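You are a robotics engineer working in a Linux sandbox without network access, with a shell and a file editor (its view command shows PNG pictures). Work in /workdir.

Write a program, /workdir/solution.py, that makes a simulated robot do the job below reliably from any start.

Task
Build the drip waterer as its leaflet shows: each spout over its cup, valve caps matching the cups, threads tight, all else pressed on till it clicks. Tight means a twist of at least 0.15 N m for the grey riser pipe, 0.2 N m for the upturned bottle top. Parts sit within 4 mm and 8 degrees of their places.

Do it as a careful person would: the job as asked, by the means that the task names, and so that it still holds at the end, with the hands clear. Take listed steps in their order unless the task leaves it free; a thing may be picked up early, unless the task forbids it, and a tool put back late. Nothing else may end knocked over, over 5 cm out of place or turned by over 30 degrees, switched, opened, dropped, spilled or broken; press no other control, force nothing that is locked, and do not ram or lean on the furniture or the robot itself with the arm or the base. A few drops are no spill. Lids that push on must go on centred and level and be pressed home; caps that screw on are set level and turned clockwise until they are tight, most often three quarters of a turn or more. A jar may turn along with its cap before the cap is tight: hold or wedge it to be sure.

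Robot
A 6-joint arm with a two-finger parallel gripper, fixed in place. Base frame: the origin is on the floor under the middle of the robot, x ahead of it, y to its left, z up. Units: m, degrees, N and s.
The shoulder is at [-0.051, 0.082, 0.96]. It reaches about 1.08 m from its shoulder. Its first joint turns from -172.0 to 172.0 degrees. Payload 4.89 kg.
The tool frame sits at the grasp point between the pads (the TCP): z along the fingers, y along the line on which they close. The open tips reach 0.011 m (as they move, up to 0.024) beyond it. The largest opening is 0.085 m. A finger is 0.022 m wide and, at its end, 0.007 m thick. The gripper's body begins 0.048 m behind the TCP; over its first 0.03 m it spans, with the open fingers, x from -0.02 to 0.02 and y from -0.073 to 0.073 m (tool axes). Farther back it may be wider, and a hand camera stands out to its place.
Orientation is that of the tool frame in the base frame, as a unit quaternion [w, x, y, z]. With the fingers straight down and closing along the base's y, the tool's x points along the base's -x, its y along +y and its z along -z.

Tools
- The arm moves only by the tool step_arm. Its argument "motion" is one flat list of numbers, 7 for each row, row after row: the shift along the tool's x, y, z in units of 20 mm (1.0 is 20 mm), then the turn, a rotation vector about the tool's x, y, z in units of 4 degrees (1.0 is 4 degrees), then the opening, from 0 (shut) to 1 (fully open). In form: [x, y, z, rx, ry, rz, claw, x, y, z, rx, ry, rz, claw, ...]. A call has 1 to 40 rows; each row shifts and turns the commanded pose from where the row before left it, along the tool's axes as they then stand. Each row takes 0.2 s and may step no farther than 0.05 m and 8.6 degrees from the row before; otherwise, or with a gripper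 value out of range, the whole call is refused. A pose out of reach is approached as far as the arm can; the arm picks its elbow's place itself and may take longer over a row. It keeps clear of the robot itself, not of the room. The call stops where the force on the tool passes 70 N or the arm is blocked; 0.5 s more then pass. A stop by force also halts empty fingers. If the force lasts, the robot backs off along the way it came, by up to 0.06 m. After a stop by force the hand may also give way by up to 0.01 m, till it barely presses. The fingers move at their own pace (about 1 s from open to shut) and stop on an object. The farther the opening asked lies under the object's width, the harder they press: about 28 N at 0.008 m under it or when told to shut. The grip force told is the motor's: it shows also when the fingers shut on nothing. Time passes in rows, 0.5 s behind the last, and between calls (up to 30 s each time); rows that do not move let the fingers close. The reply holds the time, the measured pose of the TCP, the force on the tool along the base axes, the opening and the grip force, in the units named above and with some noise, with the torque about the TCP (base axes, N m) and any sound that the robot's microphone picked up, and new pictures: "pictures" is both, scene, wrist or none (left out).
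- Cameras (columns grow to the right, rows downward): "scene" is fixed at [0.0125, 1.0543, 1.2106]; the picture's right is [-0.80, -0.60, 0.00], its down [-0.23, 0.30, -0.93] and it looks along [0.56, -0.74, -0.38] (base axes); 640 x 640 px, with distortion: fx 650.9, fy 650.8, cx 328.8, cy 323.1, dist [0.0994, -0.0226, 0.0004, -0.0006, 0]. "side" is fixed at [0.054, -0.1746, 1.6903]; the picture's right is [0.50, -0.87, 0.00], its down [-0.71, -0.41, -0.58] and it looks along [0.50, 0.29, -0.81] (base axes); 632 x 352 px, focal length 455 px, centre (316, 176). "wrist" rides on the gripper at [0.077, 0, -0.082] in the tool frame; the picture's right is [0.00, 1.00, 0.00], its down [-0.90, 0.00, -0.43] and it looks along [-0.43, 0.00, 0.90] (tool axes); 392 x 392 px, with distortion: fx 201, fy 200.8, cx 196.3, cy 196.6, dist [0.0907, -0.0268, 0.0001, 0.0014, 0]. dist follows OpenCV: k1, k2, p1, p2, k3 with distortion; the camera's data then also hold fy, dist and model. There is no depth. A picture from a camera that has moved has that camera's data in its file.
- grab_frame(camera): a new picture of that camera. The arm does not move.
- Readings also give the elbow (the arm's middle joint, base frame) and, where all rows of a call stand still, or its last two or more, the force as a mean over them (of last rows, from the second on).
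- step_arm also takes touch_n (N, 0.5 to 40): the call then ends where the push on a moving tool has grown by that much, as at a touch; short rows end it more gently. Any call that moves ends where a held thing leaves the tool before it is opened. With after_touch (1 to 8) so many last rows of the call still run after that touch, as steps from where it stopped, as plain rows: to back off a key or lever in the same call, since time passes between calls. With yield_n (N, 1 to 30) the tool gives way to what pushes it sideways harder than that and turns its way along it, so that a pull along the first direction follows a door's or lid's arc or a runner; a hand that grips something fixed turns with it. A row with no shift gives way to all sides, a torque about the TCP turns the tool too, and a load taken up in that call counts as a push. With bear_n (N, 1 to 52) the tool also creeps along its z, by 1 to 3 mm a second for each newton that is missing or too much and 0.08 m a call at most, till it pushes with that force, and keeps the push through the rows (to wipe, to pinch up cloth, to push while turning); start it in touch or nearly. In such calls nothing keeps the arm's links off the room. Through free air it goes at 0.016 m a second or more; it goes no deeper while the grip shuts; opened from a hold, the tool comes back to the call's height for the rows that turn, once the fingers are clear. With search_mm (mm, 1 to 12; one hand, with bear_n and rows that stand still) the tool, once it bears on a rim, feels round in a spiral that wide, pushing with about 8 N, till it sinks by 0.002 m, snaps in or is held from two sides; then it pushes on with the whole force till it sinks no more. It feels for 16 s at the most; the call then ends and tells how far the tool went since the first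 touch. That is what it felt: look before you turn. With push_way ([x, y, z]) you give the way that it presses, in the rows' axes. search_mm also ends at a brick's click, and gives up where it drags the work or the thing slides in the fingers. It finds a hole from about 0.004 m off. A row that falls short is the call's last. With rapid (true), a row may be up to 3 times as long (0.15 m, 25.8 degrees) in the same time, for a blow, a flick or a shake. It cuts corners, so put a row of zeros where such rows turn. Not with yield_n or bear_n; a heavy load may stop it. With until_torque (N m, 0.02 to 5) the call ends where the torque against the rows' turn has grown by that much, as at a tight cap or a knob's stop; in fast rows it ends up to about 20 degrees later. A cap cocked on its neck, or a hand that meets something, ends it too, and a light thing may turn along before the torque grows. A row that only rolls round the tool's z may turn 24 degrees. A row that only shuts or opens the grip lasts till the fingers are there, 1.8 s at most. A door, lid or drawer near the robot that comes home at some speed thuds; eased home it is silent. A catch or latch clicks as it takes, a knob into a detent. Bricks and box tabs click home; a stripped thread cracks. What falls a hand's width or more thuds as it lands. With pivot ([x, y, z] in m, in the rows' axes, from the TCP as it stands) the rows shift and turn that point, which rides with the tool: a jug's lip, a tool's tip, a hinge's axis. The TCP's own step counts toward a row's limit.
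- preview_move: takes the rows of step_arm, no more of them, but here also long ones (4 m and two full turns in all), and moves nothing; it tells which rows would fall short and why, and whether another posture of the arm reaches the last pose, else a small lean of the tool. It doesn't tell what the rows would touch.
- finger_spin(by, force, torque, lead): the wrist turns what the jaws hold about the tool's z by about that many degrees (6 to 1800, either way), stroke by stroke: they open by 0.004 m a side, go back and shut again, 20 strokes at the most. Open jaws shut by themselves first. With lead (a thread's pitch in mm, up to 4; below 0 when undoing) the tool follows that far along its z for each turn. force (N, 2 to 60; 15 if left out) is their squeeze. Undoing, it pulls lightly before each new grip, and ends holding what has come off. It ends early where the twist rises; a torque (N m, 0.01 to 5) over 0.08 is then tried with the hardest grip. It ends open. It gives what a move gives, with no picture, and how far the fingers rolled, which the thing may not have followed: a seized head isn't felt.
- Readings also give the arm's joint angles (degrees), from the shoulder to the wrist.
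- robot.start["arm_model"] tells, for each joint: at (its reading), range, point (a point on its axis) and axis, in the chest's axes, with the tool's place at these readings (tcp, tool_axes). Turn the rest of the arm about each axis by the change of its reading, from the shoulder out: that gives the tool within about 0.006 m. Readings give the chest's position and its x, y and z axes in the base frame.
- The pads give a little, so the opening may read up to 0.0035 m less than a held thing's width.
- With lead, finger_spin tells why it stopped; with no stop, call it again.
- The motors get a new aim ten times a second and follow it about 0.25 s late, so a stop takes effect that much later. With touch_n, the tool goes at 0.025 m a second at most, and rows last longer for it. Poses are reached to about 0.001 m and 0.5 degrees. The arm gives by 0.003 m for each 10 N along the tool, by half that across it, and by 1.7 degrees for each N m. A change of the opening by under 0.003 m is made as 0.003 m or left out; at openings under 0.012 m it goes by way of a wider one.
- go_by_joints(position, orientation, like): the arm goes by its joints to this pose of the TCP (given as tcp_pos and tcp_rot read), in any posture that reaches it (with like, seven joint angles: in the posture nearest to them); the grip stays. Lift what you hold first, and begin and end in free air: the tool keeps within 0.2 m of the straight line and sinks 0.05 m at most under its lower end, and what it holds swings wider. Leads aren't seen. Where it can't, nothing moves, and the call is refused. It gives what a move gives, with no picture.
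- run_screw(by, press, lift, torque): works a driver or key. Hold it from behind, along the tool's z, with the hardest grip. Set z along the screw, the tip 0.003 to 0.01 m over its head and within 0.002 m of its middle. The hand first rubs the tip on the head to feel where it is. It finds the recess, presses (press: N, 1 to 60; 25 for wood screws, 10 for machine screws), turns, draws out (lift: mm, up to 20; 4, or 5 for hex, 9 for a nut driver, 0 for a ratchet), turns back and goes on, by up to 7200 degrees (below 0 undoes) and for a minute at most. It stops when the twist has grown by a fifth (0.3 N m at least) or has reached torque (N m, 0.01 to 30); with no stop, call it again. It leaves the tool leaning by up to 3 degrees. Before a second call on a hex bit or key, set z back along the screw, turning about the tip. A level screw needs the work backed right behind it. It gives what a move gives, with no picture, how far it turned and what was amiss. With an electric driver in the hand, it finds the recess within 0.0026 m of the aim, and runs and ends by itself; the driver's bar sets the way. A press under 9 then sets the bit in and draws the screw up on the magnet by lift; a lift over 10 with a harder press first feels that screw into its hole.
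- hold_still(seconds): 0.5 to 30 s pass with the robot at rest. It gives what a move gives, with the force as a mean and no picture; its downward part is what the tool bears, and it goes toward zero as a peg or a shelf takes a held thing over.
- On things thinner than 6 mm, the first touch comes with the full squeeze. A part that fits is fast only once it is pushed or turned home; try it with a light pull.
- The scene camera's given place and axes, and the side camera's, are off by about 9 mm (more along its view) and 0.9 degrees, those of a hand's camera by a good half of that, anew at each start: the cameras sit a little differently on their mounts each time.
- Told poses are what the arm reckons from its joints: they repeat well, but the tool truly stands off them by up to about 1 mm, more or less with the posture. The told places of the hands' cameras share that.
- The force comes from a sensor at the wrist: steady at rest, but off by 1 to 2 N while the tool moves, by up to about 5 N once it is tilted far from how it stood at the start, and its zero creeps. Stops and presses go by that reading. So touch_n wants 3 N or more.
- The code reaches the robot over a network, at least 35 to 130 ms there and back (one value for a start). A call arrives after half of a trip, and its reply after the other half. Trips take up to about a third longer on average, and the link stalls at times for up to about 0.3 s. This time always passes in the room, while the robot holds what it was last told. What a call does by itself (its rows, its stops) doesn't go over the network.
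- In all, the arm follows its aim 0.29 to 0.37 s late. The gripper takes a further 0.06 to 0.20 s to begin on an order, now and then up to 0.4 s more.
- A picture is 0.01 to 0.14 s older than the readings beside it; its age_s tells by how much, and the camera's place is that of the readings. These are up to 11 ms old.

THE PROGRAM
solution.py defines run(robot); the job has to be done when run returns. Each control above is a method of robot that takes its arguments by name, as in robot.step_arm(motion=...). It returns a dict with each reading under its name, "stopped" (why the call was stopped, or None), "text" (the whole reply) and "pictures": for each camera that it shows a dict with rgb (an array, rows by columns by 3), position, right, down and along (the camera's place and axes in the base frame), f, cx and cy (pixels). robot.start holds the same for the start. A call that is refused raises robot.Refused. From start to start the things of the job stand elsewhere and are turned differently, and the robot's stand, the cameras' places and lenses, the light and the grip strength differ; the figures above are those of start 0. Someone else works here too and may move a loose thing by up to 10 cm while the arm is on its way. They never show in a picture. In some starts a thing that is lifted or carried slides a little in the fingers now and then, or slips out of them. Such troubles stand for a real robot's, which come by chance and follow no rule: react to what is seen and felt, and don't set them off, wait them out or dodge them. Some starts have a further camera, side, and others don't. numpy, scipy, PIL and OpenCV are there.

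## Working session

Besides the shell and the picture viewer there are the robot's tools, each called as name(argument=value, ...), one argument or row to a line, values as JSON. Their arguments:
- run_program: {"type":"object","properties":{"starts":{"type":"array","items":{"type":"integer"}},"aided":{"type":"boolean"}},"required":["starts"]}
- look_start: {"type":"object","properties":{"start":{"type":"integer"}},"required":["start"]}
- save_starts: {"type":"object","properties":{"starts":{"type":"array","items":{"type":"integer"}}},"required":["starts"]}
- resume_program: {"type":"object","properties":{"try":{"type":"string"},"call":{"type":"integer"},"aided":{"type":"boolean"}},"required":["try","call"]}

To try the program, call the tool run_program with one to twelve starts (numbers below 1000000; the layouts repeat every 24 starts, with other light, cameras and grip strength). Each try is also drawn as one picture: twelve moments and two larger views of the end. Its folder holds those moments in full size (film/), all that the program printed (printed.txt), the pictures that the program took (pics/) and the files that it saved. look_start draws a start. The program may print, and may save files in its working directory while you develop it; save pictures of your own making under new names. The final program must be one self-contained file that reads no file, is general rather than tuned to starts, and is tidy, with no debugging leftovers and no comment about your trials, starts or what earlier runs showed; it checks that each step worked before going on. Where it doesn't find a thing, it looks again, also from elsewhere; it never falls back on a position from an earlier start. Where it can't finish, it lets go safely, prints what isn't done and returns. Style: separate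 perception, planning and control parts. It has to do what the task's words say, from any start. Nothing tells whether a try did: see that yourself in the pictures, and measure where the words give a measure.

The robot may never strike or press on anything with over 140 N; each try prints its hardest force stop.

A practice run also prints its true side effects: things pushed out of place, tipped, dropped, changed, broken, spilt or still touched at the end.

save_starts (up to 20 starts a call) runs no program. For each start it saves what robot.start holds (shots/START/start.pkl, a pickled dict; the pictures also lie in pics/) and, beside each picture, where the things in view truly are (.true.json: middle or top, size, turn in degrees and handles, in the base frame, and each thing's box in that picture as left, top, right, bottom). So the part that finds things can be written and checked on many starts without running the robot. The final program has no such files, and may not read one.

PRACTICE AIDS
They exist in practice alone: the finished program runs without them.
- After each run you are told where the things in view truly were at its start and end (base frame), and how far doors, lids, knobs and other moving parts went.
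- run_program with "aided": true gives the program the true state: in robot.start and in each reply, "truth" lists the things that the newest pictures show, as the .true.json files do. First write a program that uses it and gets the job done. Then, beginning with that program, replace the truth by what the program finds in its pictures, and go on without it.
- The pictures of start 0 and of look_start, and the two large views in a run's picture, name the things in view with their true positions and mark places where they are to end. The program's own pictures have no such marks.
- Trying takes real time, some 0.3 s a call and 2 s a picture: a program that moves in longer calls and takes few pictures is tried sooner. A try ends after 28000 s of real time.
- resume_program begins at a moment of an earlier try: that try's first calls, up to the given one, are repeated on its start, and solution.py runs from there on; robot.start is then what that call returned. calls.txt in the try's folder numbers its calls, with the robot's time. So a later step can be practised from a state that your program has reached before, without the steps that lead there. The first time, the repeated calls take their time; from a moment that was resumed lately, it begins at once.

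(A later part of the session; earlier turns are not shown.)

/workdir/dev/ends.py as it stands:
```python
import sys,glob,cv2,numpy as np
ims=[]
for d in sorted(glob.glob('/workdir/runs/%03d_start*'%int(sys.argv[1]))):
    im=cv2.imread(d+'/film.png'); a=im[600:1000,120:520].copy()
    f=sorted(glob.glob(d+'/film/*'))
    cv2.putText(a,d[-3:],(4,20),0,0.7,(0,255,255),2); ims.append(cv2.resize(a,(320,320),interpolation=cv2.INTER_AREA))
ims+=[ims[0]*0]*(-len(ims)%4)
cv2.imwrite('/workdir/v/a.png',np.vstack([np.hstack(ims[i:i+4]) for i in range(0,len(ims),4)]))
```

run_program(
  starts=[252,253,254,255,256,257,258,259,260,261,262,263],
)

```text
start 252: the program ran to its end; ended at 1234 s after 632 calls; force stops 0; side effects: none; picture: runs/053_start252/film.png
truly, at the start (base frame, m): slate waterer base middle [0.699, 0.242, 0.749], turned -93.0 degrees; red succulent cup middle [0.524, 0.025, 0.757], turned 116.0 degrees; orange strainer middle [0.542, 0.581, 0.74], turned 128.0 degrees; blue succulent cup middle [0.571, -0.127, 0.757], turned 129.0 degrees; white succulent cup middle [0.5, 0.466, 0.757], turned -151.0 degrees; yellow succulent cup middle [0.65, 0.578, 0.757], turned -62.0 degrees; blue valve cap middle [0.791, 0.486, 0.73], turned -76.0 degrees; yellow valve cap middle [0.481, 0.305, 0.73], turned 129.0 degrees; copper spout middle [0.849, -0.089, 0.787], turned 177.0 degrees; copper spout middle [0.789, -0.086, 0.787], turned 177.0 degrees; copper spout middle [0.909, -0.092, 0.787], turned 177.0 degrees; white valve cap middle [0.55, 0.268, 0.73], turned 59.0 degrees; copper spout middle [0.969, -0.095, 0.787], turned 177.0 degrees; black drain cap middle [0.554, 0.361, 0.73], turned 140.0 degrees; grey riser pipe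 middle [0.653, 0.492, 0.735], turned 174.0 degrees; red valve cap middle [0.54, 0.109, 0.73], turned 77.0 degrees
truly, at the end (base frame, m): slate waterer base middle [0.699, 0.242, 0.749], turned -93.0 degrees; red succulent cup middle [0.655, 0.335, 0.775], turned -152.0 degrees; orange strainer middle [0.765, 0.404, 0.87], turned 100.0 degrees; blue succulent cup middle [0.646, 0.185, 0.775], turned -151.0 degrees; white succulent cup middle [0.641, 0.111, 0.775], turned -153.0 degrees; yellow succulent cup middle [0.65, 0.261, 0.775], turned -155.0 degrees; blue valve cap middle [0.752, 0.184, 0.775], turned -124.0 degrees; yellow valve cap middle [0.756, 0.259, 0.775], turned 124.0 degrees; copper spout middle [0.69, 0.264, 0.82], turned -95.0 degrees; copper spout middle [0.694, 0.338, 0.82], turned -94.0 degrees; copper spout middle [0.685, 0.188, 0.82], turned -94.0 degrees; white valve cap middle [0.747, 0.109, 0.775], turned 47.0 degrees; copper spout middle [0.681, 0.113, 0.82], turned -93.0 degrees; black drain cap middle [0.744, 0.061, 0.774], turned 106.0 degrees; grey riser pipe middle [0.765, 0.404, 0.819], turned -62.0 degrees; red valve cap middle [0.761, 0.334, 0.775], turned 89.0 degrees
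The waterer is built.

start 253: the program ran to its end; ended at 1433 s after 735 calls; force stops 0; side effects: none; picture: runs/053_start253/film.png
truly, at the start (base frame, m): slate waterer base middle [0.613, 0.295, 0.749], turned -91.0 degrees; red succulent cup middle [0.437, 0.051, 0.757], turned 147.0 degrees; orange strainer middle [0.493, 0.633, 0.74], turned -151.0 degrees; blue succulent cup middle [0.436, -0.16, 0.757], turned 136.0 degrees; white succulent cup middle [0.348, 0.413, 0.757], turned -113.0 degrees; yellow succulent cup middle [0.382, 0.613, 0.757], turned -162.0 degrees; blue valve cap middle [0.439, 0.413, 0.73], turned -94.0 degrees; yellow valve cap middle [0.573, 0.052, 0.73], turned -62.0 degrees; copper spout middle [0.62, -0.079, 0.787], turned -178.0 degrees; copper spout middle [0.56, -0.081, 0.787], turned -178.0 degrees; copper spout middle [0.68, -0.078, 0.787], turned -178.0 degrees; white valve cap middle [0.383, 0.21, 0.73], turned 82.0 degrees; copper spout middle [0.74, -0.076, 0.787], turned -178.0 degrees; black drain cap middle [0.46, 0.229, 0.73], turned 105.0 degrees; grey riser pipe middle [0.464, 0.321, 0.735], turned 80.0 degrees; red valve cap middle [0.47, 0.179, 0.73], turned 71.0 degrees
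truly, at the end (base frame, m): slate waterer base middle [0.613, 0.295, 0.749], turned -91.0 degrees; red succulent cup middle [0.566, 0.386, 0.775], turned -149.0 degrees; orange strainer middle [0.672, 0.459, 0.87], turned -176.0 degrees; blue succulent cup middle [0.562, 0.236, 0.775], turned -148.0 degrees; white succulent cup middle [0.56, 0.161, 0.775], turned -151.0 degrees; yellow succulent cup middle [0.565, 0.312, 0.775], turned -149.0 degrees; blue valve cap middle [0.668, 0.239, 0.775], turned -111.0 degrees; yellow valve cap middle [0.67, 0.314, 0.776], turned -45.0 degrees; copper spout middle [0.602, 0.24, 0.82], turned -90.0 degrees; copper spout middle [0.6, 0.165, 0.82], turned -91.0 degrees; copper spout middle [0.603, 0.315, 0.82], turned -90.0 degrees; white valve cap middle [0.667, 0.164, 0.775], turned 76.0 degrees; copper spout middle [0.605, 0.39, 0.82], turned -91.0 degrees; black drain cap middle [0.666, 0.116, 0.774], turned 59.0 degrees; grey riser pipe middle [0.673, 0.459, 0.819], turned 179.0 degrees; red valve cap middle [0.671, 0.389, 0.775], turned 98.0 degrees
white cup's spout: it slipped out of the fingers
The waterer is built.

start 254: the program ran to its end; ended at 1256 s after 639 calls; force stops 0; side effects: none; picture: runs/053_start254/film.png
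truly, at the start (base frame, m): slate waterer base middle [0.708, 0.233, 0.749], turned -88.0 degrees; red succulent cup middle [0.561, 0.066, 0.757], turned -58.0 degrees; orange strainer middle [0.577, 0.516, 0.74], turned 65.0 degrees; blue succulent cup middle [0.562, -0.07, 0.757], turned 150.0 degrees; white succulent cup middle [0.462, 0.168, 0.757], turned -84.0 degrees; yellow succulent cup middle [0.567, 0.699, 0.757], turned -33.0 degrees; blue valve cap middle [0.507, 0.471, 0.73], turned 37.0 degrees; yellow valve cap middle [0.838, 0.135, 0.73], turned 72.0 degrees; copper spout middle [0.762, -0.126, 0.787], turned -162.0 degrees; copper spout middle [0.705, -0.145, 0.787], turned -162.0 degrees; copper spout middle [0.819, -0.107, 0.787], turned -162.0 degrees; white valve cap middle [0.588, 0.208, 0.73], turned 27.0 degrees; copper spout middle [0.876, -0.088, 0.787], turned -162.0 degrees; black drain cap middle [0.53, 0.224, 0.73], turned -4.0 degrees; grey riser pipe middle [0.479, 0.342, 0.735], turned 130.0 degrees; red valve cap middle [0.586, 0.288, 0.73], turned 156.0 degrees
truly, at the end (base frame, m): slate waterer base middle [0.708, 0.233, 0.749], turned -88.0 degrees; red succulent cup middle [0.655, 0.322, 0.775], turned -151.0 degrees; orange strainer middle [0.758, 0.399, 0.87], turned 47.0 degrees; blue succulent cup middle [0.66, 0.171, 0.775], turned -147.0 degrees; white succulent cup middle [0.662, 0.096, 0.775], turned -149.0 degrees; yellow succulent cup middle [0.658, 0.246, 0.775], turned -149.0 degrees; blue valve cap middle [0.766, 0.18, 0.775], turned 1.0 degrees; yellow valve cap middle [0.763, 0.254, 0.775], turned 71.0 degrees; copper spout middle [0.699, 0.177, 0.82], turned -87.0 degrees; copper spout middle [0.702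, 0.102, 0.82], turned -87.0 degrees; copper spout middle [0.697, 0.252, 0.82], turned -88.0 degrees; white valve cap middle [0.768, 0.105, 0.775], turned 17.0 degrees; copper spout middle [0.694, 0.327, 0.82], turned -88.0 degrees; black drain cap middle [0.77, 0.057, 0.774], turned -20.0 degrees; grey riser pipe middle [0.758, 0.399, 0.819], turned 171.0 degrees; red valve cap middle [0.761, 0.329, 0.775], turned 151.0 degrees
The waterer is built.

start 255: the program ran to its end; ended at 1249 s after 617 calls; force stops 0; side effects: none; picture: runs/053_start255/film.png
truly, at the start (base frame, m): slate waterer base middle [0.655, 0.32, 0.749], turned -93.0 degrees; red succulent cup middle [0.474, 0.113, 0.757], turned 81.0 degrees; orange strainer middle [0.4, 0.742, 0.74], turned -58.0 degrees; blue succulent cup middle [0.885, 0.274, 0.757], turned -5.0 degrees; white succulent cup middle [0.5, 0.588, 0.757], turned 0.0 degrees; yellow succulent cup middle [0.616, 0.578, 0.757], turned 94.0 degrees; blue valve cap middle [0.449, 0.408, 0.73], turned 150.0 degrees; yellow valve cap middle [0.503, 0.484, 0.73], turned 171.0 degrees; copper spout middle [0.662, -0.004, 0.787], turned -174.0 degrees; copper spout middle [0.602, -0.011, 0.787], turned -174.0 degrees; copper spout middle [0.721, 0.003, 0.787], turned -174.0 degrees; white valve cap middle [0.495, 0.365, 0.73], turned 92.0 degrees; copper spout middle [0.781, 0.01, 0.787], turned -174.0 degrees; black drain cap middle [0.856, 0.339, 0.73], turned -27.0 degrees; grey riser pipe middle [0.595, 0.836, 0.735], turned -118.0 degrees; red valve cap middle [0.453, 0.713, 0.73], turned 151.0 degrees
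truly, at the end (base frame, m): slate waterer base middle [0.655, 0.32, 0.749], turned -93.0 degrees; red succulent cup middle [0.61, 0.412, 0.775], turned -152.0 degrees; orange strainer middle [0.719, 0.482, 0.87], turned -99.0 degrees; blue succulent cup middle [0.603, 0.265, 0.775], turned -153.0 degrees; white succulent cup middle [0.6, 0.189, 0.775], turned -149.0 degrees; yellow succulent cup middle [0.607, 0.337, 0.775], turned -152.0 degrees; blue valve cap middle [0.708, 0.263, 0.775], turned 123.0 degrees; yellow valve cap middle [0.712, 0.338, 0.775], turned 141.0 degrees; copper spout middle [0.642, 0.266, 0.82], turned -92.0 degrees; copper spout middle [0.639, 0.191, 0.82], turned -93.0 degrees; copper spout middle [0.645, 0.34, 0.82], turned -92.0 degrees; white valve cap middle [0.705, 0.188, 0.775], turned 58.0 degrees; copper spout middle [0.649, 0.416, 0.82], turned -92.0 degrees; black drain cap middle [0.703, 0.14, 0.774], turned -45.0 degrees; grey riser pipe middle [0.719, 0.483, 0.819], turned -75.0 degrees; red valve cap middle [0.715, 0.413, 0.775], turned 132.0 degrees
The waterer is built.

start 256: the program ran to its end; ended at 1507 s after 780 calls; force stops 0; side effects: none; picture: runs/053_start256/film.png
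truly, at the start (base frame, m): slate waterer base middle [0.562, 0.215, 0.749], turned -90.0 degrees; red succulent cup middle [0.775, 0.091, 0.757], turned 52.0 degrees; orange strainer middle [0.492, 0.729, 0.74], turned -52.0 degrees; blue succulent cup middle [0.407, -0.017, 0.757], turned -160.0 degrees; white succulent cup middle [0.456, 0.527, 0.757], turned -133.0 degrees; yellow succulent cup middle [0.349, 0.606, 0.757], turned -88.0 degrees; blue valve cap middle [0.431, 0.323, 0.73], turned -103.0 degrees; yellow valve cap middle [0.416, 0.094, 0.73], turned 69.0 degrees; copper spout middle [0.615, -0.104, 0.787], turned -173.0 degrees; copper spout middle [0.556, -0.112, 0.787], turned -173.0 degrees; copper spout middle [0.675, -0.097, 0.787], turned -173.0 degrees; white valve cap middle [0.31, 0.445, 0.73], turned -19.0 degrees; copper spout middle [0.734, -0.089, 0.787], turned -173.0 degrees; black drain cap middle [0.325, -0.045, 0.73], turned -70.0 degrees; grey riser pipe middle [0.416, 0.412, 0.735], turned -102.0 degrees; red valve cap middle [0.322, 0.38, 0.73], turned -136.0 degrees
truly, at the end (base frame, m): slate waterer base middle [0.564, 0.215, 0.749], turned -90.0 degrees; red succulent cup middle [0.514, 0.306, 0.775], turned -148.0 degrees; orange strainer middle [0.62, 0.38, 0.87], turned -84.0 degrees; blue succulent cup middle [0.514, 0.156, 0.775], turned -151.0 degrees; white succulent cup middle [0.512, 0.081, 0.775], turned -151.0 degrees; yellow succulent cup middle [0.514, 0.231, 0.775], turned -148.0 degrees; blue valve cap middle [0.62, 0.16, 0.775], turned -104.0 degrees; yellow valve cap middle [0.62, 0.235, 0.775], turned 97.0 degrees; copper spout middle [0.553, 0.16, 0.82], turned -89.0 degrees; copper spout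 middle [0.553, 0.085, 0.82], turned -90.0 degrees; copper spout middle [0.553, 0.235, 0.82], turned -90.0 degrees; white valve cap middle [0.619, 0.085, 0.775], turned -67.0 degrees; copper spout middle [0.553, 0.31, 0.82], turned -90.0 degrees; black drain cap middle [0.619, 0.037, 0.774], turned -50.0 degrees; grey riser pipe middle [0.62, 0.38, 0.819], turned -53.0 degrees; red valve cap middle [0.62, 0.31, 0.775], turned -153.0 degrees
The waterer is built.

start 257: the program ran to its end; ended at 1311 s after 665 calls; force stops 0; side effects: none; picture: runs/053_start257/film.png
truly, at the start (base frame, m): slate waterer base middle [0.564, 0.295, 0.749], turned -92.0 degrees; red succulent cup middle [0.392, 0.275, 0.757], turned 160.0 degrees; orange strainer middle [0.464, 0.533, 0.74], turned -3.0 degrees; blue succulent cup middle [0.411, 0.041, 0.757], turned -124.0 degrees; white succulent cup middle [0.385, 0.529, 0.757], turned -147.0 degrees; yellow succulent cup middle [0.478, 0.795, 0.757], turned 112.0 degrees; blue valve cap middle [0.32, 0.674, 0.73], turned 106.0 degrees; yellow valve cap middle [0.317, 0.191, 0.73], turned -29.0 degrees; copper spout middle [0.592, -0.051, 0.787], turned -170.0 degrees; copper spout middle [0.533, -0.061, 0.787], turned -170.0 degrees; copper spout middle [0.651, -0.04, 0.787], turned -170.0 degrees; white valve cap middle [0.31, 0.13, 0.73], turned 102.0 degrees; copper spout middle [0.711, -0.03, 0.787], turned -170.0 degrees; black drain cap middle [0.757, 0.268, 0.73], turned -101.0 degrees; grey riser pipe middle [0.594, 0.805, 0.735], turned 158.0 degrees; red valve cap middle [0.515, 0.575, 0.73], turned 103.0 degrees
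truly, at the end (base frame, m): slate waterer base middle [0.564, 0.295, 0.749], turned -92.0 degrees; red succulent cup middle [0.519, 0.388, 0.775], turned -152.0 degrees; orange strainer middle [0.626, 0.458, 0.87], turned -28.0 degrees; blue succulent cup middle [0.512, 0.238, 0.775], turned -152.0 degrees; white succulent cup middle [0.509, 0.163, 0.775], turned -151.0 degrees; yellow succulent cup middle [0.515, 0.313, 0.775], turned -151.0 degrees; blue valve cap middle [0.618, 0.238, 0.775], turned 59.0 degrees; yellow valve cap middle [0.621, 0.313, 0.775], turned -22.0 degrees; copper spout middle [0.551, 0.24, 0.82], turned -91.0 degrees; copper spout middle [0.549, 0.166, 0.82], turned -92.0 degrees; copper spout middle [0.554, 0.315, 0.82], turned -92.0 degrees; white valve cap middle [0.615, 0.163, 0.775], turned 101.0 degrees; copper spout middle [0.557, 0.39, 0.82], turned -92.0 degrees; black drain cap middle [0.613, 0.115, 0.774], turned -121.0 degrees; grey riser pipe middle [0.627, 0.458, 0.819], turned -44.0 degrees; red valve cap middle [0.624, 0.388, 0.775], turned 145.0 degrees
blue valve cap: the fingers did not get hold of it
The waterer is built.

start 258: the program ran to its end; ended at 1268 s after 632 calls; force stops 0; side effects: none; picture: runs/053_start258/film.png
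truly, at the start (base frame, m): slate waterer base middle [0.552, 0.406, 0.749], turned -86.0 degrees; red succulent cup middle [0.354, 0.432, 0.757], turned 125.0 degrees; orange strainer middle [0.649, 0.636, 0.74], turned 89.0 degrees; blue succulent cup middle [0.333, 0.108, 0.757], turned -112.0 degrees; white succulent cup middle [0.391, 0.704, 0.757], turned 141.0 degrees; yellow succulent cup middle [0.496, 0.681, 0.757], turned -177.0 degrees; blue valve cap middle [0.352, 0.601, 0.73], turned 45.0 degrees; yellow valve cap middle [0.42, 0.127, 0.73], turned -19.0 degrees; copper spout middle [0.657, 0.03, 0.787], turned -151.0 degrees; copper spout middle [0.604, 0.001, 0.787], turned -151.0 degrees; copper spout middle [0.709, 0.059, 0.787], turned -151.0 degrees; white valve cap middle [0.396, 0.202, 0.73], turned 141.0 degrees; copper spout middle [0.761, 0.089, 0.787], turned -151.0 degrees; black drain cap middle [0.424, 0.423, 0.73], turned -17.0 degrees; grey riser pipe middle [0.54, 0.837, 0.735], turned 43.0 degrees; red valve cap middle [0.345, 0.513, 0.73], turned -141.0 degrees
truly, at the end (base frame, m): slate waterer base middle [0.553, 0.406, 0.749], turned -86.0 degrees; red succulent cup middle [0.497, 0.493, 0.775], turned -145.0 degrees; orange strainer middle [0.598, 0.575, 0.87], turned 130.0 degrees; blue succulent cup middle [0.507, 0.343, 0.775], turned -146.0 degrees; white succulent cup middle [0.512, 0.269, 0.775], turned -145.0 degrees; yellow succulent cup middle [0.502, 0.418, 0.775], turned -146.0 degrees; blue valve cap middle [0.612, 0.355, 0.775], turned 5.0 degrees; yellow valve cap middle [0.607, 0.43, 0.775], turned 15.0 degrees; copper spout middle [0.541, 0.425, 0.82], turned -86.0 degrees; copper spout middle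 [0.536, 0.5, 0.82], turned -86.0 degrees; copper spout middle [0.546, 0.35, 0.82], turned -86.0 degrees; white valve cap middle [0.617, 0.28, 0.775], turned 154.0 degrees; copper spout middle [0.551, 0.276, 0.82], turned -86.0 degrees; black drain cap middle [0.62, 0.232, 0.774], turned -45.0 degrees; grey riser pipe middle [0.598, 0.575, 0.819], turned -169.0 degrees; red valve cap middle [0.603, 0.505, 0.775], turned -150.0 degrees
The waterer is built.

start 259: the program ran to its end; ended at 1375 s after 673 calls; force stops 0; side effects: none; picture: runs/053_start259/film.png
truly, at the start (base frame, m): slate waterer base middle [0.523, 0.38, 0.749], turned -90.0 degrees; red succulent cup middle [0.34, 0.245, 0.757], turned -25.0 degrees; orange strainer middle [0.408, 0.698, 0.728], turned -141.0 degrees; blue succulent cup middle [0.309, 0.031, 0.757], turned -133.0 degrees; white succulent cup middle [0.382, 0.655, 0.757], turned -138.0 degrees; yellow succulent cup middle [0.493, 0.915, 0.757], turned 148.0 degrees; blue valve cap middle [0.349, 0.528, 0.73], turned 19.0 degrees; yellow valve cap middle [0.332, 0.424, 0.73], turned -32.0 degrees; copper spout middle [0.558, 0.024, 0.787], turned -173.0 degrees; copper spout middle [0.499, 0.017, 0.787], turned -173.0 degrees; copper spout middle [0.618, 0.031, 0.787], turned -173.0 degrees; white valve cap middle [0.272, 0.423, 0.73], turned -59.0 degrees; copper spout middle [0.678, 0.039, 0.787], turned -173.0 degrees; black drain cap middle [0.415, 0.447, 0.73], turned -98.0 degrees; grey riser pipe middle [0.334, 0.83, 0.735], turned -177.0 degrees; red valve cap middle [0.34, 0.751, 0.73], turned 162.0 degrees
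truly, at the end (base frame, m): slate waterer base middle [0.523, 0.38, 0.749], turned -90.0 degrees; red succulent cup middle [0.473, 0.472, 0.775], turned -151.0 degrees; orange strainer middle [0.579, 0.544, 0.87], turned 41.0 degrees; blue succulent cup middle [0.473, 0.321, 0.775], turned -151.0 degrees; white succulent cup middle [0.473, 0.246, 0.775], turned -149.0 degrees; yellow succulent cup middle [0.473, 0.395, 0.775], turned -148.0 degrees; blue valve cap middle [0.579, 0.325, 0.775], turned -10.0 degrees; yellow valve cap middle [0.579, 0.4, 0.775], turned -49.0 degrees; copper spout middle [0.512, 0.325, 0.82], turned -90.0 degrees; copper spout middle [0.512, 0.251, 0.82], turned -92.0 degrees; copper spout middle [0.512, 0.4, 0.82], turned -90.0 degrees; white valve cap middle [0.578, 0.25, 0.775], turned -87.0 degrees; copper spout middle [0.512, 0.475, 0.82], turned -90.0 degrees; black drain cap middle [0.578, 0.202, 0.774], turned -50.0 degrees; grey riser pipe middle [0.579, 0.545, 0.819], turned -39.0 degrees; red valve cap middle [0.579, 0.475, 0.775], turned 179.0 degrees
white valve cap: the fingers did not get hold of it
The waterer is built.

start 260: the program ran to its end; ended at 1774 s after 1026 calls; force stops 0; side effects: none; picture: runs/053_start260/film.png
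truly, at the start (base frame, m): slate waterer base middle [0.612, 0.348, 0.749], turned -178.0 degrees; red succulent cup middle [0.327, 0.436, 0.757], turned 75.0 degrees; orange strainer middle [0.397, 0.594, 0.74], turned 77.0 degrees; blue succulent cup middle [0.397, -0.037, 0.757], turned -163.0 degrees; white succulent cup middle [0.33, 0.554, 0.757], turned -66.0 degrees; yellow succulent cup middle [0.39, 0.896, 0.757], turned 16.0 degrees; blue valve cap middle [0.544, 0.584, 0.73], turned 26.0 degrees; yellow valve cap middle [0.498, 0.588, 0.73], turned -15.0 degrees; copper spout middle [0.588, 0.106, 0.787], turned -164.0 degrees; copper spout middle [0.53, 0.089, 0.787], turned -164.0 degrees; copper spout middle [0.645, 0.123, 0.787], turned -164.0 degrees; white valve cap middle [0.259, 0.703, 0.73], turned -128.0 degrees; copper spout middle [0.703, 0.14, 0.787], turned -164.0 degrees; black drain cap middle [0.274, 0.084, 0.73], turned 89.0 degrees; grey riser pipe middle [0.42, 0.806, 0.735], turned 7.0 degrees; red valve cap middle [0.318, 0.35, 0.73], turned 55.0 degrees
truly, at the end (base frame, m): slate waterer base middle [0.575, 0.346, 0.749], turned -178.0 degrees; red succulent cup middle [0.665, 0.399, 0.775], turned 121.0 degrees; orange strainer middle [0.741, 0.294, 0.87], turned 33.0 degrees; blue succulent cup middle [0.515, 0.394, 0.775], turned 121.0 degrees; white succulent cup middle [0.438, 0.392, 0.775], turned 121.0 degrees; yellow succulent cup middle [0.589, 0.396, 0.775], turned 123.0 degrees; blue valve cap middle [0.522, 0.288, 0.775], turned 30.0 degrees; yellow valve cap middle [0.597, 0.29, 0.775], turned 1.0 degrees; copper spout middle [0.595, 0.357, 0.82], turned -179.0 degrees; copper spout middle [0.67, 0.359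, 0.82], turned -179.0 degrees; copper spout middle [0.521, 0.355, 0.82], turned 179.0 degrees; white valve cap middle [0.447, 0.286, 0.775], turned -141.0 degrees; copper spout middle [0.445, 0.353, 0.82], turned -179.0 degrees; black drain cap middle [0.399, 0.285, 0.774], turned 16.0 degrees; grey riser pipe middle [0.742, 0.294, 0.819], turned -147.0 degrees; red valve cap middle [0.672, 0.292, 0.775], turned 59.0 degrees
yellow cup: it is not to be seen in its place
yellow cup's spout: the fingers met something
The waterer is built.

start 261: the program ran to its end; ended at 1438 s after 741 calls; force stops 0; side effects: none; picture: runs/053_start261/film.png
truly, at the start (base frame, m): slate waterer base middle [0.555, 0.35, 0.749], turned -90.0 degrees; red succulent cup middle [0.348, 0.159, 0.757], turned 12.0 degrees; orange strainer middle [0.532, 0.774, 0.74], turned -139.0 degrees; blue succulent cup middle [0.36, -0.045, 0.757], turned 172.0 degrees; white succulent cup middle [0.402, 0.589, 0.757], turned -149.0 degrees; yellow succulent cup middle [0.513, 0.648, 0.757], turned -109.0 degrees; blue valve cap middle [0.348, 0.27, 0.73], turned 57.0 degrees; yellow valve cap middle [0.444, 0.28, 0.73], turned 99.0 degrees; copper spout middle [0.606, -0.015, 0.787], turned 177.0 degrees; copper spout middle [0.546, -0.012, 0.787], turned 177.0 degrees; copper spout middle [0.665, -0.019, 0.787], turned 177.0 degrees; white valve cap middle [0.376, 0.513, 0.73], turned -31.0 degrees; copper spout middle [0.725, -0.022, 0.787], turned 177.0 degrees; black drain cap middle [0.693, 0.216, 0.73], turned 135.0 degrees; grey riser pipe middle [0.387, 0.447, 0.735], turned 4.0 degrees; red valve cap middle [0.393, 0.678, 0.73], turned -71.0 degrees
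truly, at the end (base frame, m): slate waterer base middle [0.555, 0.35, 0.749], turned -90.0 degrees; red succulent cup middle [0.506, 0.44, 0.775], turned -148.0 degrees; orange strainer middle [0.612, 0.515, 0.87], turned -160.0 degrees; blue succulent cup middle [0.506, 0.291, 0.775], turned -151.0 degrees; white succulent cup middle [0.505, 0.215, 0.775], turned -150.0 degrees; yellow succulent cup middle [0.505, 0.366, 0.775], turned -151.0 degrees; blue valve cap middle [0.611, 0.295, 0.775], turned 52.0 degrees; yellow valve cap middle [0.611, 0.37, 0.775], turned -51.0 degrees; copper spout middle [0.544, 0.295, 0.82], turned -90.0 degrees; copper spout middle [0.544, 0.22, 0.82], turned -90.0 degrees; copper spout middle [0.544, 0.37, 0.82], turned -90.0 degrees; white valve cap middle [0.611, 0.22, 0.775], turned -65.0 degrees; copper spout middle [0.545, 0.445, 0.82], turned -91.0 degrees; black drain cap middle [0.611, 0.172, 0.774], turned 120.0 degrees; grey riser pipe middle [0.611, 0.515, 0.819], turned -167.0 degrees; red valve cap middle [0.611, 0.445, 0.775], turned -101.0 degrees
red cup: it is not to be seen in its place
drain cap: it is no longer where it was
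The waterer is built.

start 262: the program ran to its end; ended at 1280 s after 655 calls; force stops 0; side effects: none; picture: runs/053_start262/film.png
truly, at the start (base frame, m): slate waterer base middle [0.506, 0.422, 0.749], turned -90.0 degrees; red succulent cup middle [0.321, 0.176, 0.757], turned -64.0 degrees; orange strainer middle [0.626, 0.369, 0.74], turned 98.0 degrees; blue succulent cup middle [0.387, 0.066, 0.757], turned -100.0 degrees; white succulent cup middle [0.281, 0.589, 0.757], turned -153.0 degrees; yellow succulent cup middle [0.398, 0.68, 0.757], turned 102.0 degrees; blue valve cap middle [0.322, 0.356, 0.73], turned -38.0 degrees; yellow valve cap middle [0.332, 0.283, 0.73], turned -161.0 degrees; copper spout middle [0.54, 0.074, 0.787], turned 171.0 degrees; copper spout middle [0.48, 0.083, 0.787], turned 171.0 degrees; copper spout middle [0.599, 0.065, 0.787], turned 171.0 degrees; white valve cap middle [0.467, 0.676, 0.73], turned 138.0 degrees; copper spout middle [0.658, 0.056, 0.787], turned 171.0 degrees; black drain cap middle [0.397, 0.143, 0.73], turned 148.0 degrees; grey riser pipe middle [0.375, 0.891, 0.735], turned 27.0 degrees; red valve cap middle [0.386, 0.472, 0.73], turned 161.0 degrees
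truly, at the end (base frame, m): slate waterer base middle [0.506, 0.422, 0.749], turned -90.0 degrees; red succulent cup middle [0.457, 0.514, 0.775], turned -151.0 degrees; orange strainer middle [0.563, 0.587, 0.87], turned 105.0 degrees; blue succulent cup middle [0.458, 0.364, 0.775], turned -152.0 degrees; white succulent cup middle [0.456, 0.287, 0.775], turned -151.0 degrees; yellow succulent cup middle [0.458, 0.436, 0.775], turned -150.0 degrees; blue valve cap middle [0.562, 0.367, 0.775], turned -42.0 degrees; yellow valve cap middle [0.562, 0.442, 0.775], turned -156.0 degrees; copper spout middle [0.496, 0.368, 0.82], turned -92.0 degrees; copper spout middle [0.495, 0.291, 0.82], turned -89.0 degrees; copper spout middle [0.496, 0.444, 0.82], turned -93.0 degrees; white valve cap middle [0.562, 0.292, 0.775], turned 100.0 degrees; copper spout middle [0.496, 0.518, 0.82], turned -92.0 degrees; black drain cap middle [0.562, 0.244, 0.774], turned 152.0 degrees; grey riser pipe middle [0.563, 0.587, 0.819], turned 142.0 degrees; red valve cap middle [0.563, 0.517, 0.775], turned -179.0 degrees
white cup's spout: it is no longer where it was
The waterer is built.

start 263: the program ran to its end; ended at 1283 s after 658 calls; force stops 0; side effects: none; picture: runs/053_start263/film.png
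truly, at the start (base frame, m): slate waterer base middle [0.723, 0.199, 0.749], turned -177.0 degrees; red succulent cup middle [0.474, 0.038, 0.757], turned 12.0 degrees; orange strainer middle [0.512, 0.526, 0.728], turned 74.0 degrees; blue succulent cup middle [0.46, -0.062, 0.757], turned 147.0 degrees; white succulent cup middle [0.442, 0.557, 0.757], turned -141.0 degrees; yellow succulent cup middle [0.519, 0.41, 0.757], turned -26.0 degrees; blue valve cap middle [0.721, 0.449, 0.73], turned 98.0 degrees; yellow valve cap middle [0.801, 0.077, 0.73], turned 128.0 degrees; copper spout middle [0.667, -0.051, 0.787], turned -179.0 degrees; copper spout middle [0.607, -0.052, 0.787], turned -179.0 degrees; copper spout middle [0.727, -0.05, 0.787], turned -179.0 degrees; white valve cap middle [0.517, 0.502, 0.73], turned -8.0 degrees; copper spout middle [0.787, -0.049, 0.787], turned -179.0 degrees; black drain cap middle [0.697, 0.324, 0.73], turned 35.0 degrees; grey riser pipe middle [0.638, 0.427, 0.735], turned 103.0 degrees; red valve cap middle [0.507, 0.634, 0.73], turned -162.0 degrees
truly, at the end (base frame, m): slate waterer base middle [0.686, 0.197, 0.749], turned -178.0 degrees; red succulent cup middle [0.775, 0.25, 0.775], turned 122.0 degrees; orange strainer middle [0.852, 0.147, 0.87], turned -113.0 degrees; blue succulent cup middle [0.624, 0.244, 0.775], turned 125.0 degrees; white succulent cup middle [0.549, 0.242, 0.775], turned 123.0 degrees; yellow succulent cup middle [0.7, 0.247, 0.775], turned 120.0 degrees; blue valve cap middle [0.633, 0.139, 0.775], turned 25.0 degrees; yellow valve cap middle [0.708, 0.141, 0.775], turned 104.0 degrees; copper spout middle [0.63, 0.205, 0.82], turned -178.0 degrees; copper spout middle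 [0.556, 0.202, 0.82], turned -179.0 degrees; copper spout middle [0.705, 0.208, 0.82], turned -178.0 degrees; white valve cap middle [0.558, 0.136, 0.775], turned -143.0 degrees; copper spout middle [0.78, 0.211, 0.82], turned -178.0 degrees; black drain cap middle [0.51, 0.134, 0.774], turned 89.0 degrees; grey riser pipe middle [0.853, 0.147, 0.819], turned -148.0 degrees; red valve cap middle [0.783, 0.144, 0.775], turned 53.0 degrees
red cup: it is no longer where it was
The waterer is built.
```

```bash
cd /workdir && md5sum solution.py /tmp/final_v5.py && python dev/ends.py 053
```

```text
c1c8cdd0e5016a4452f0c780661996ea  solution.py
c1c8cdd0e5016a4452f0c780661996ea  /tmp/final_v5.py
```

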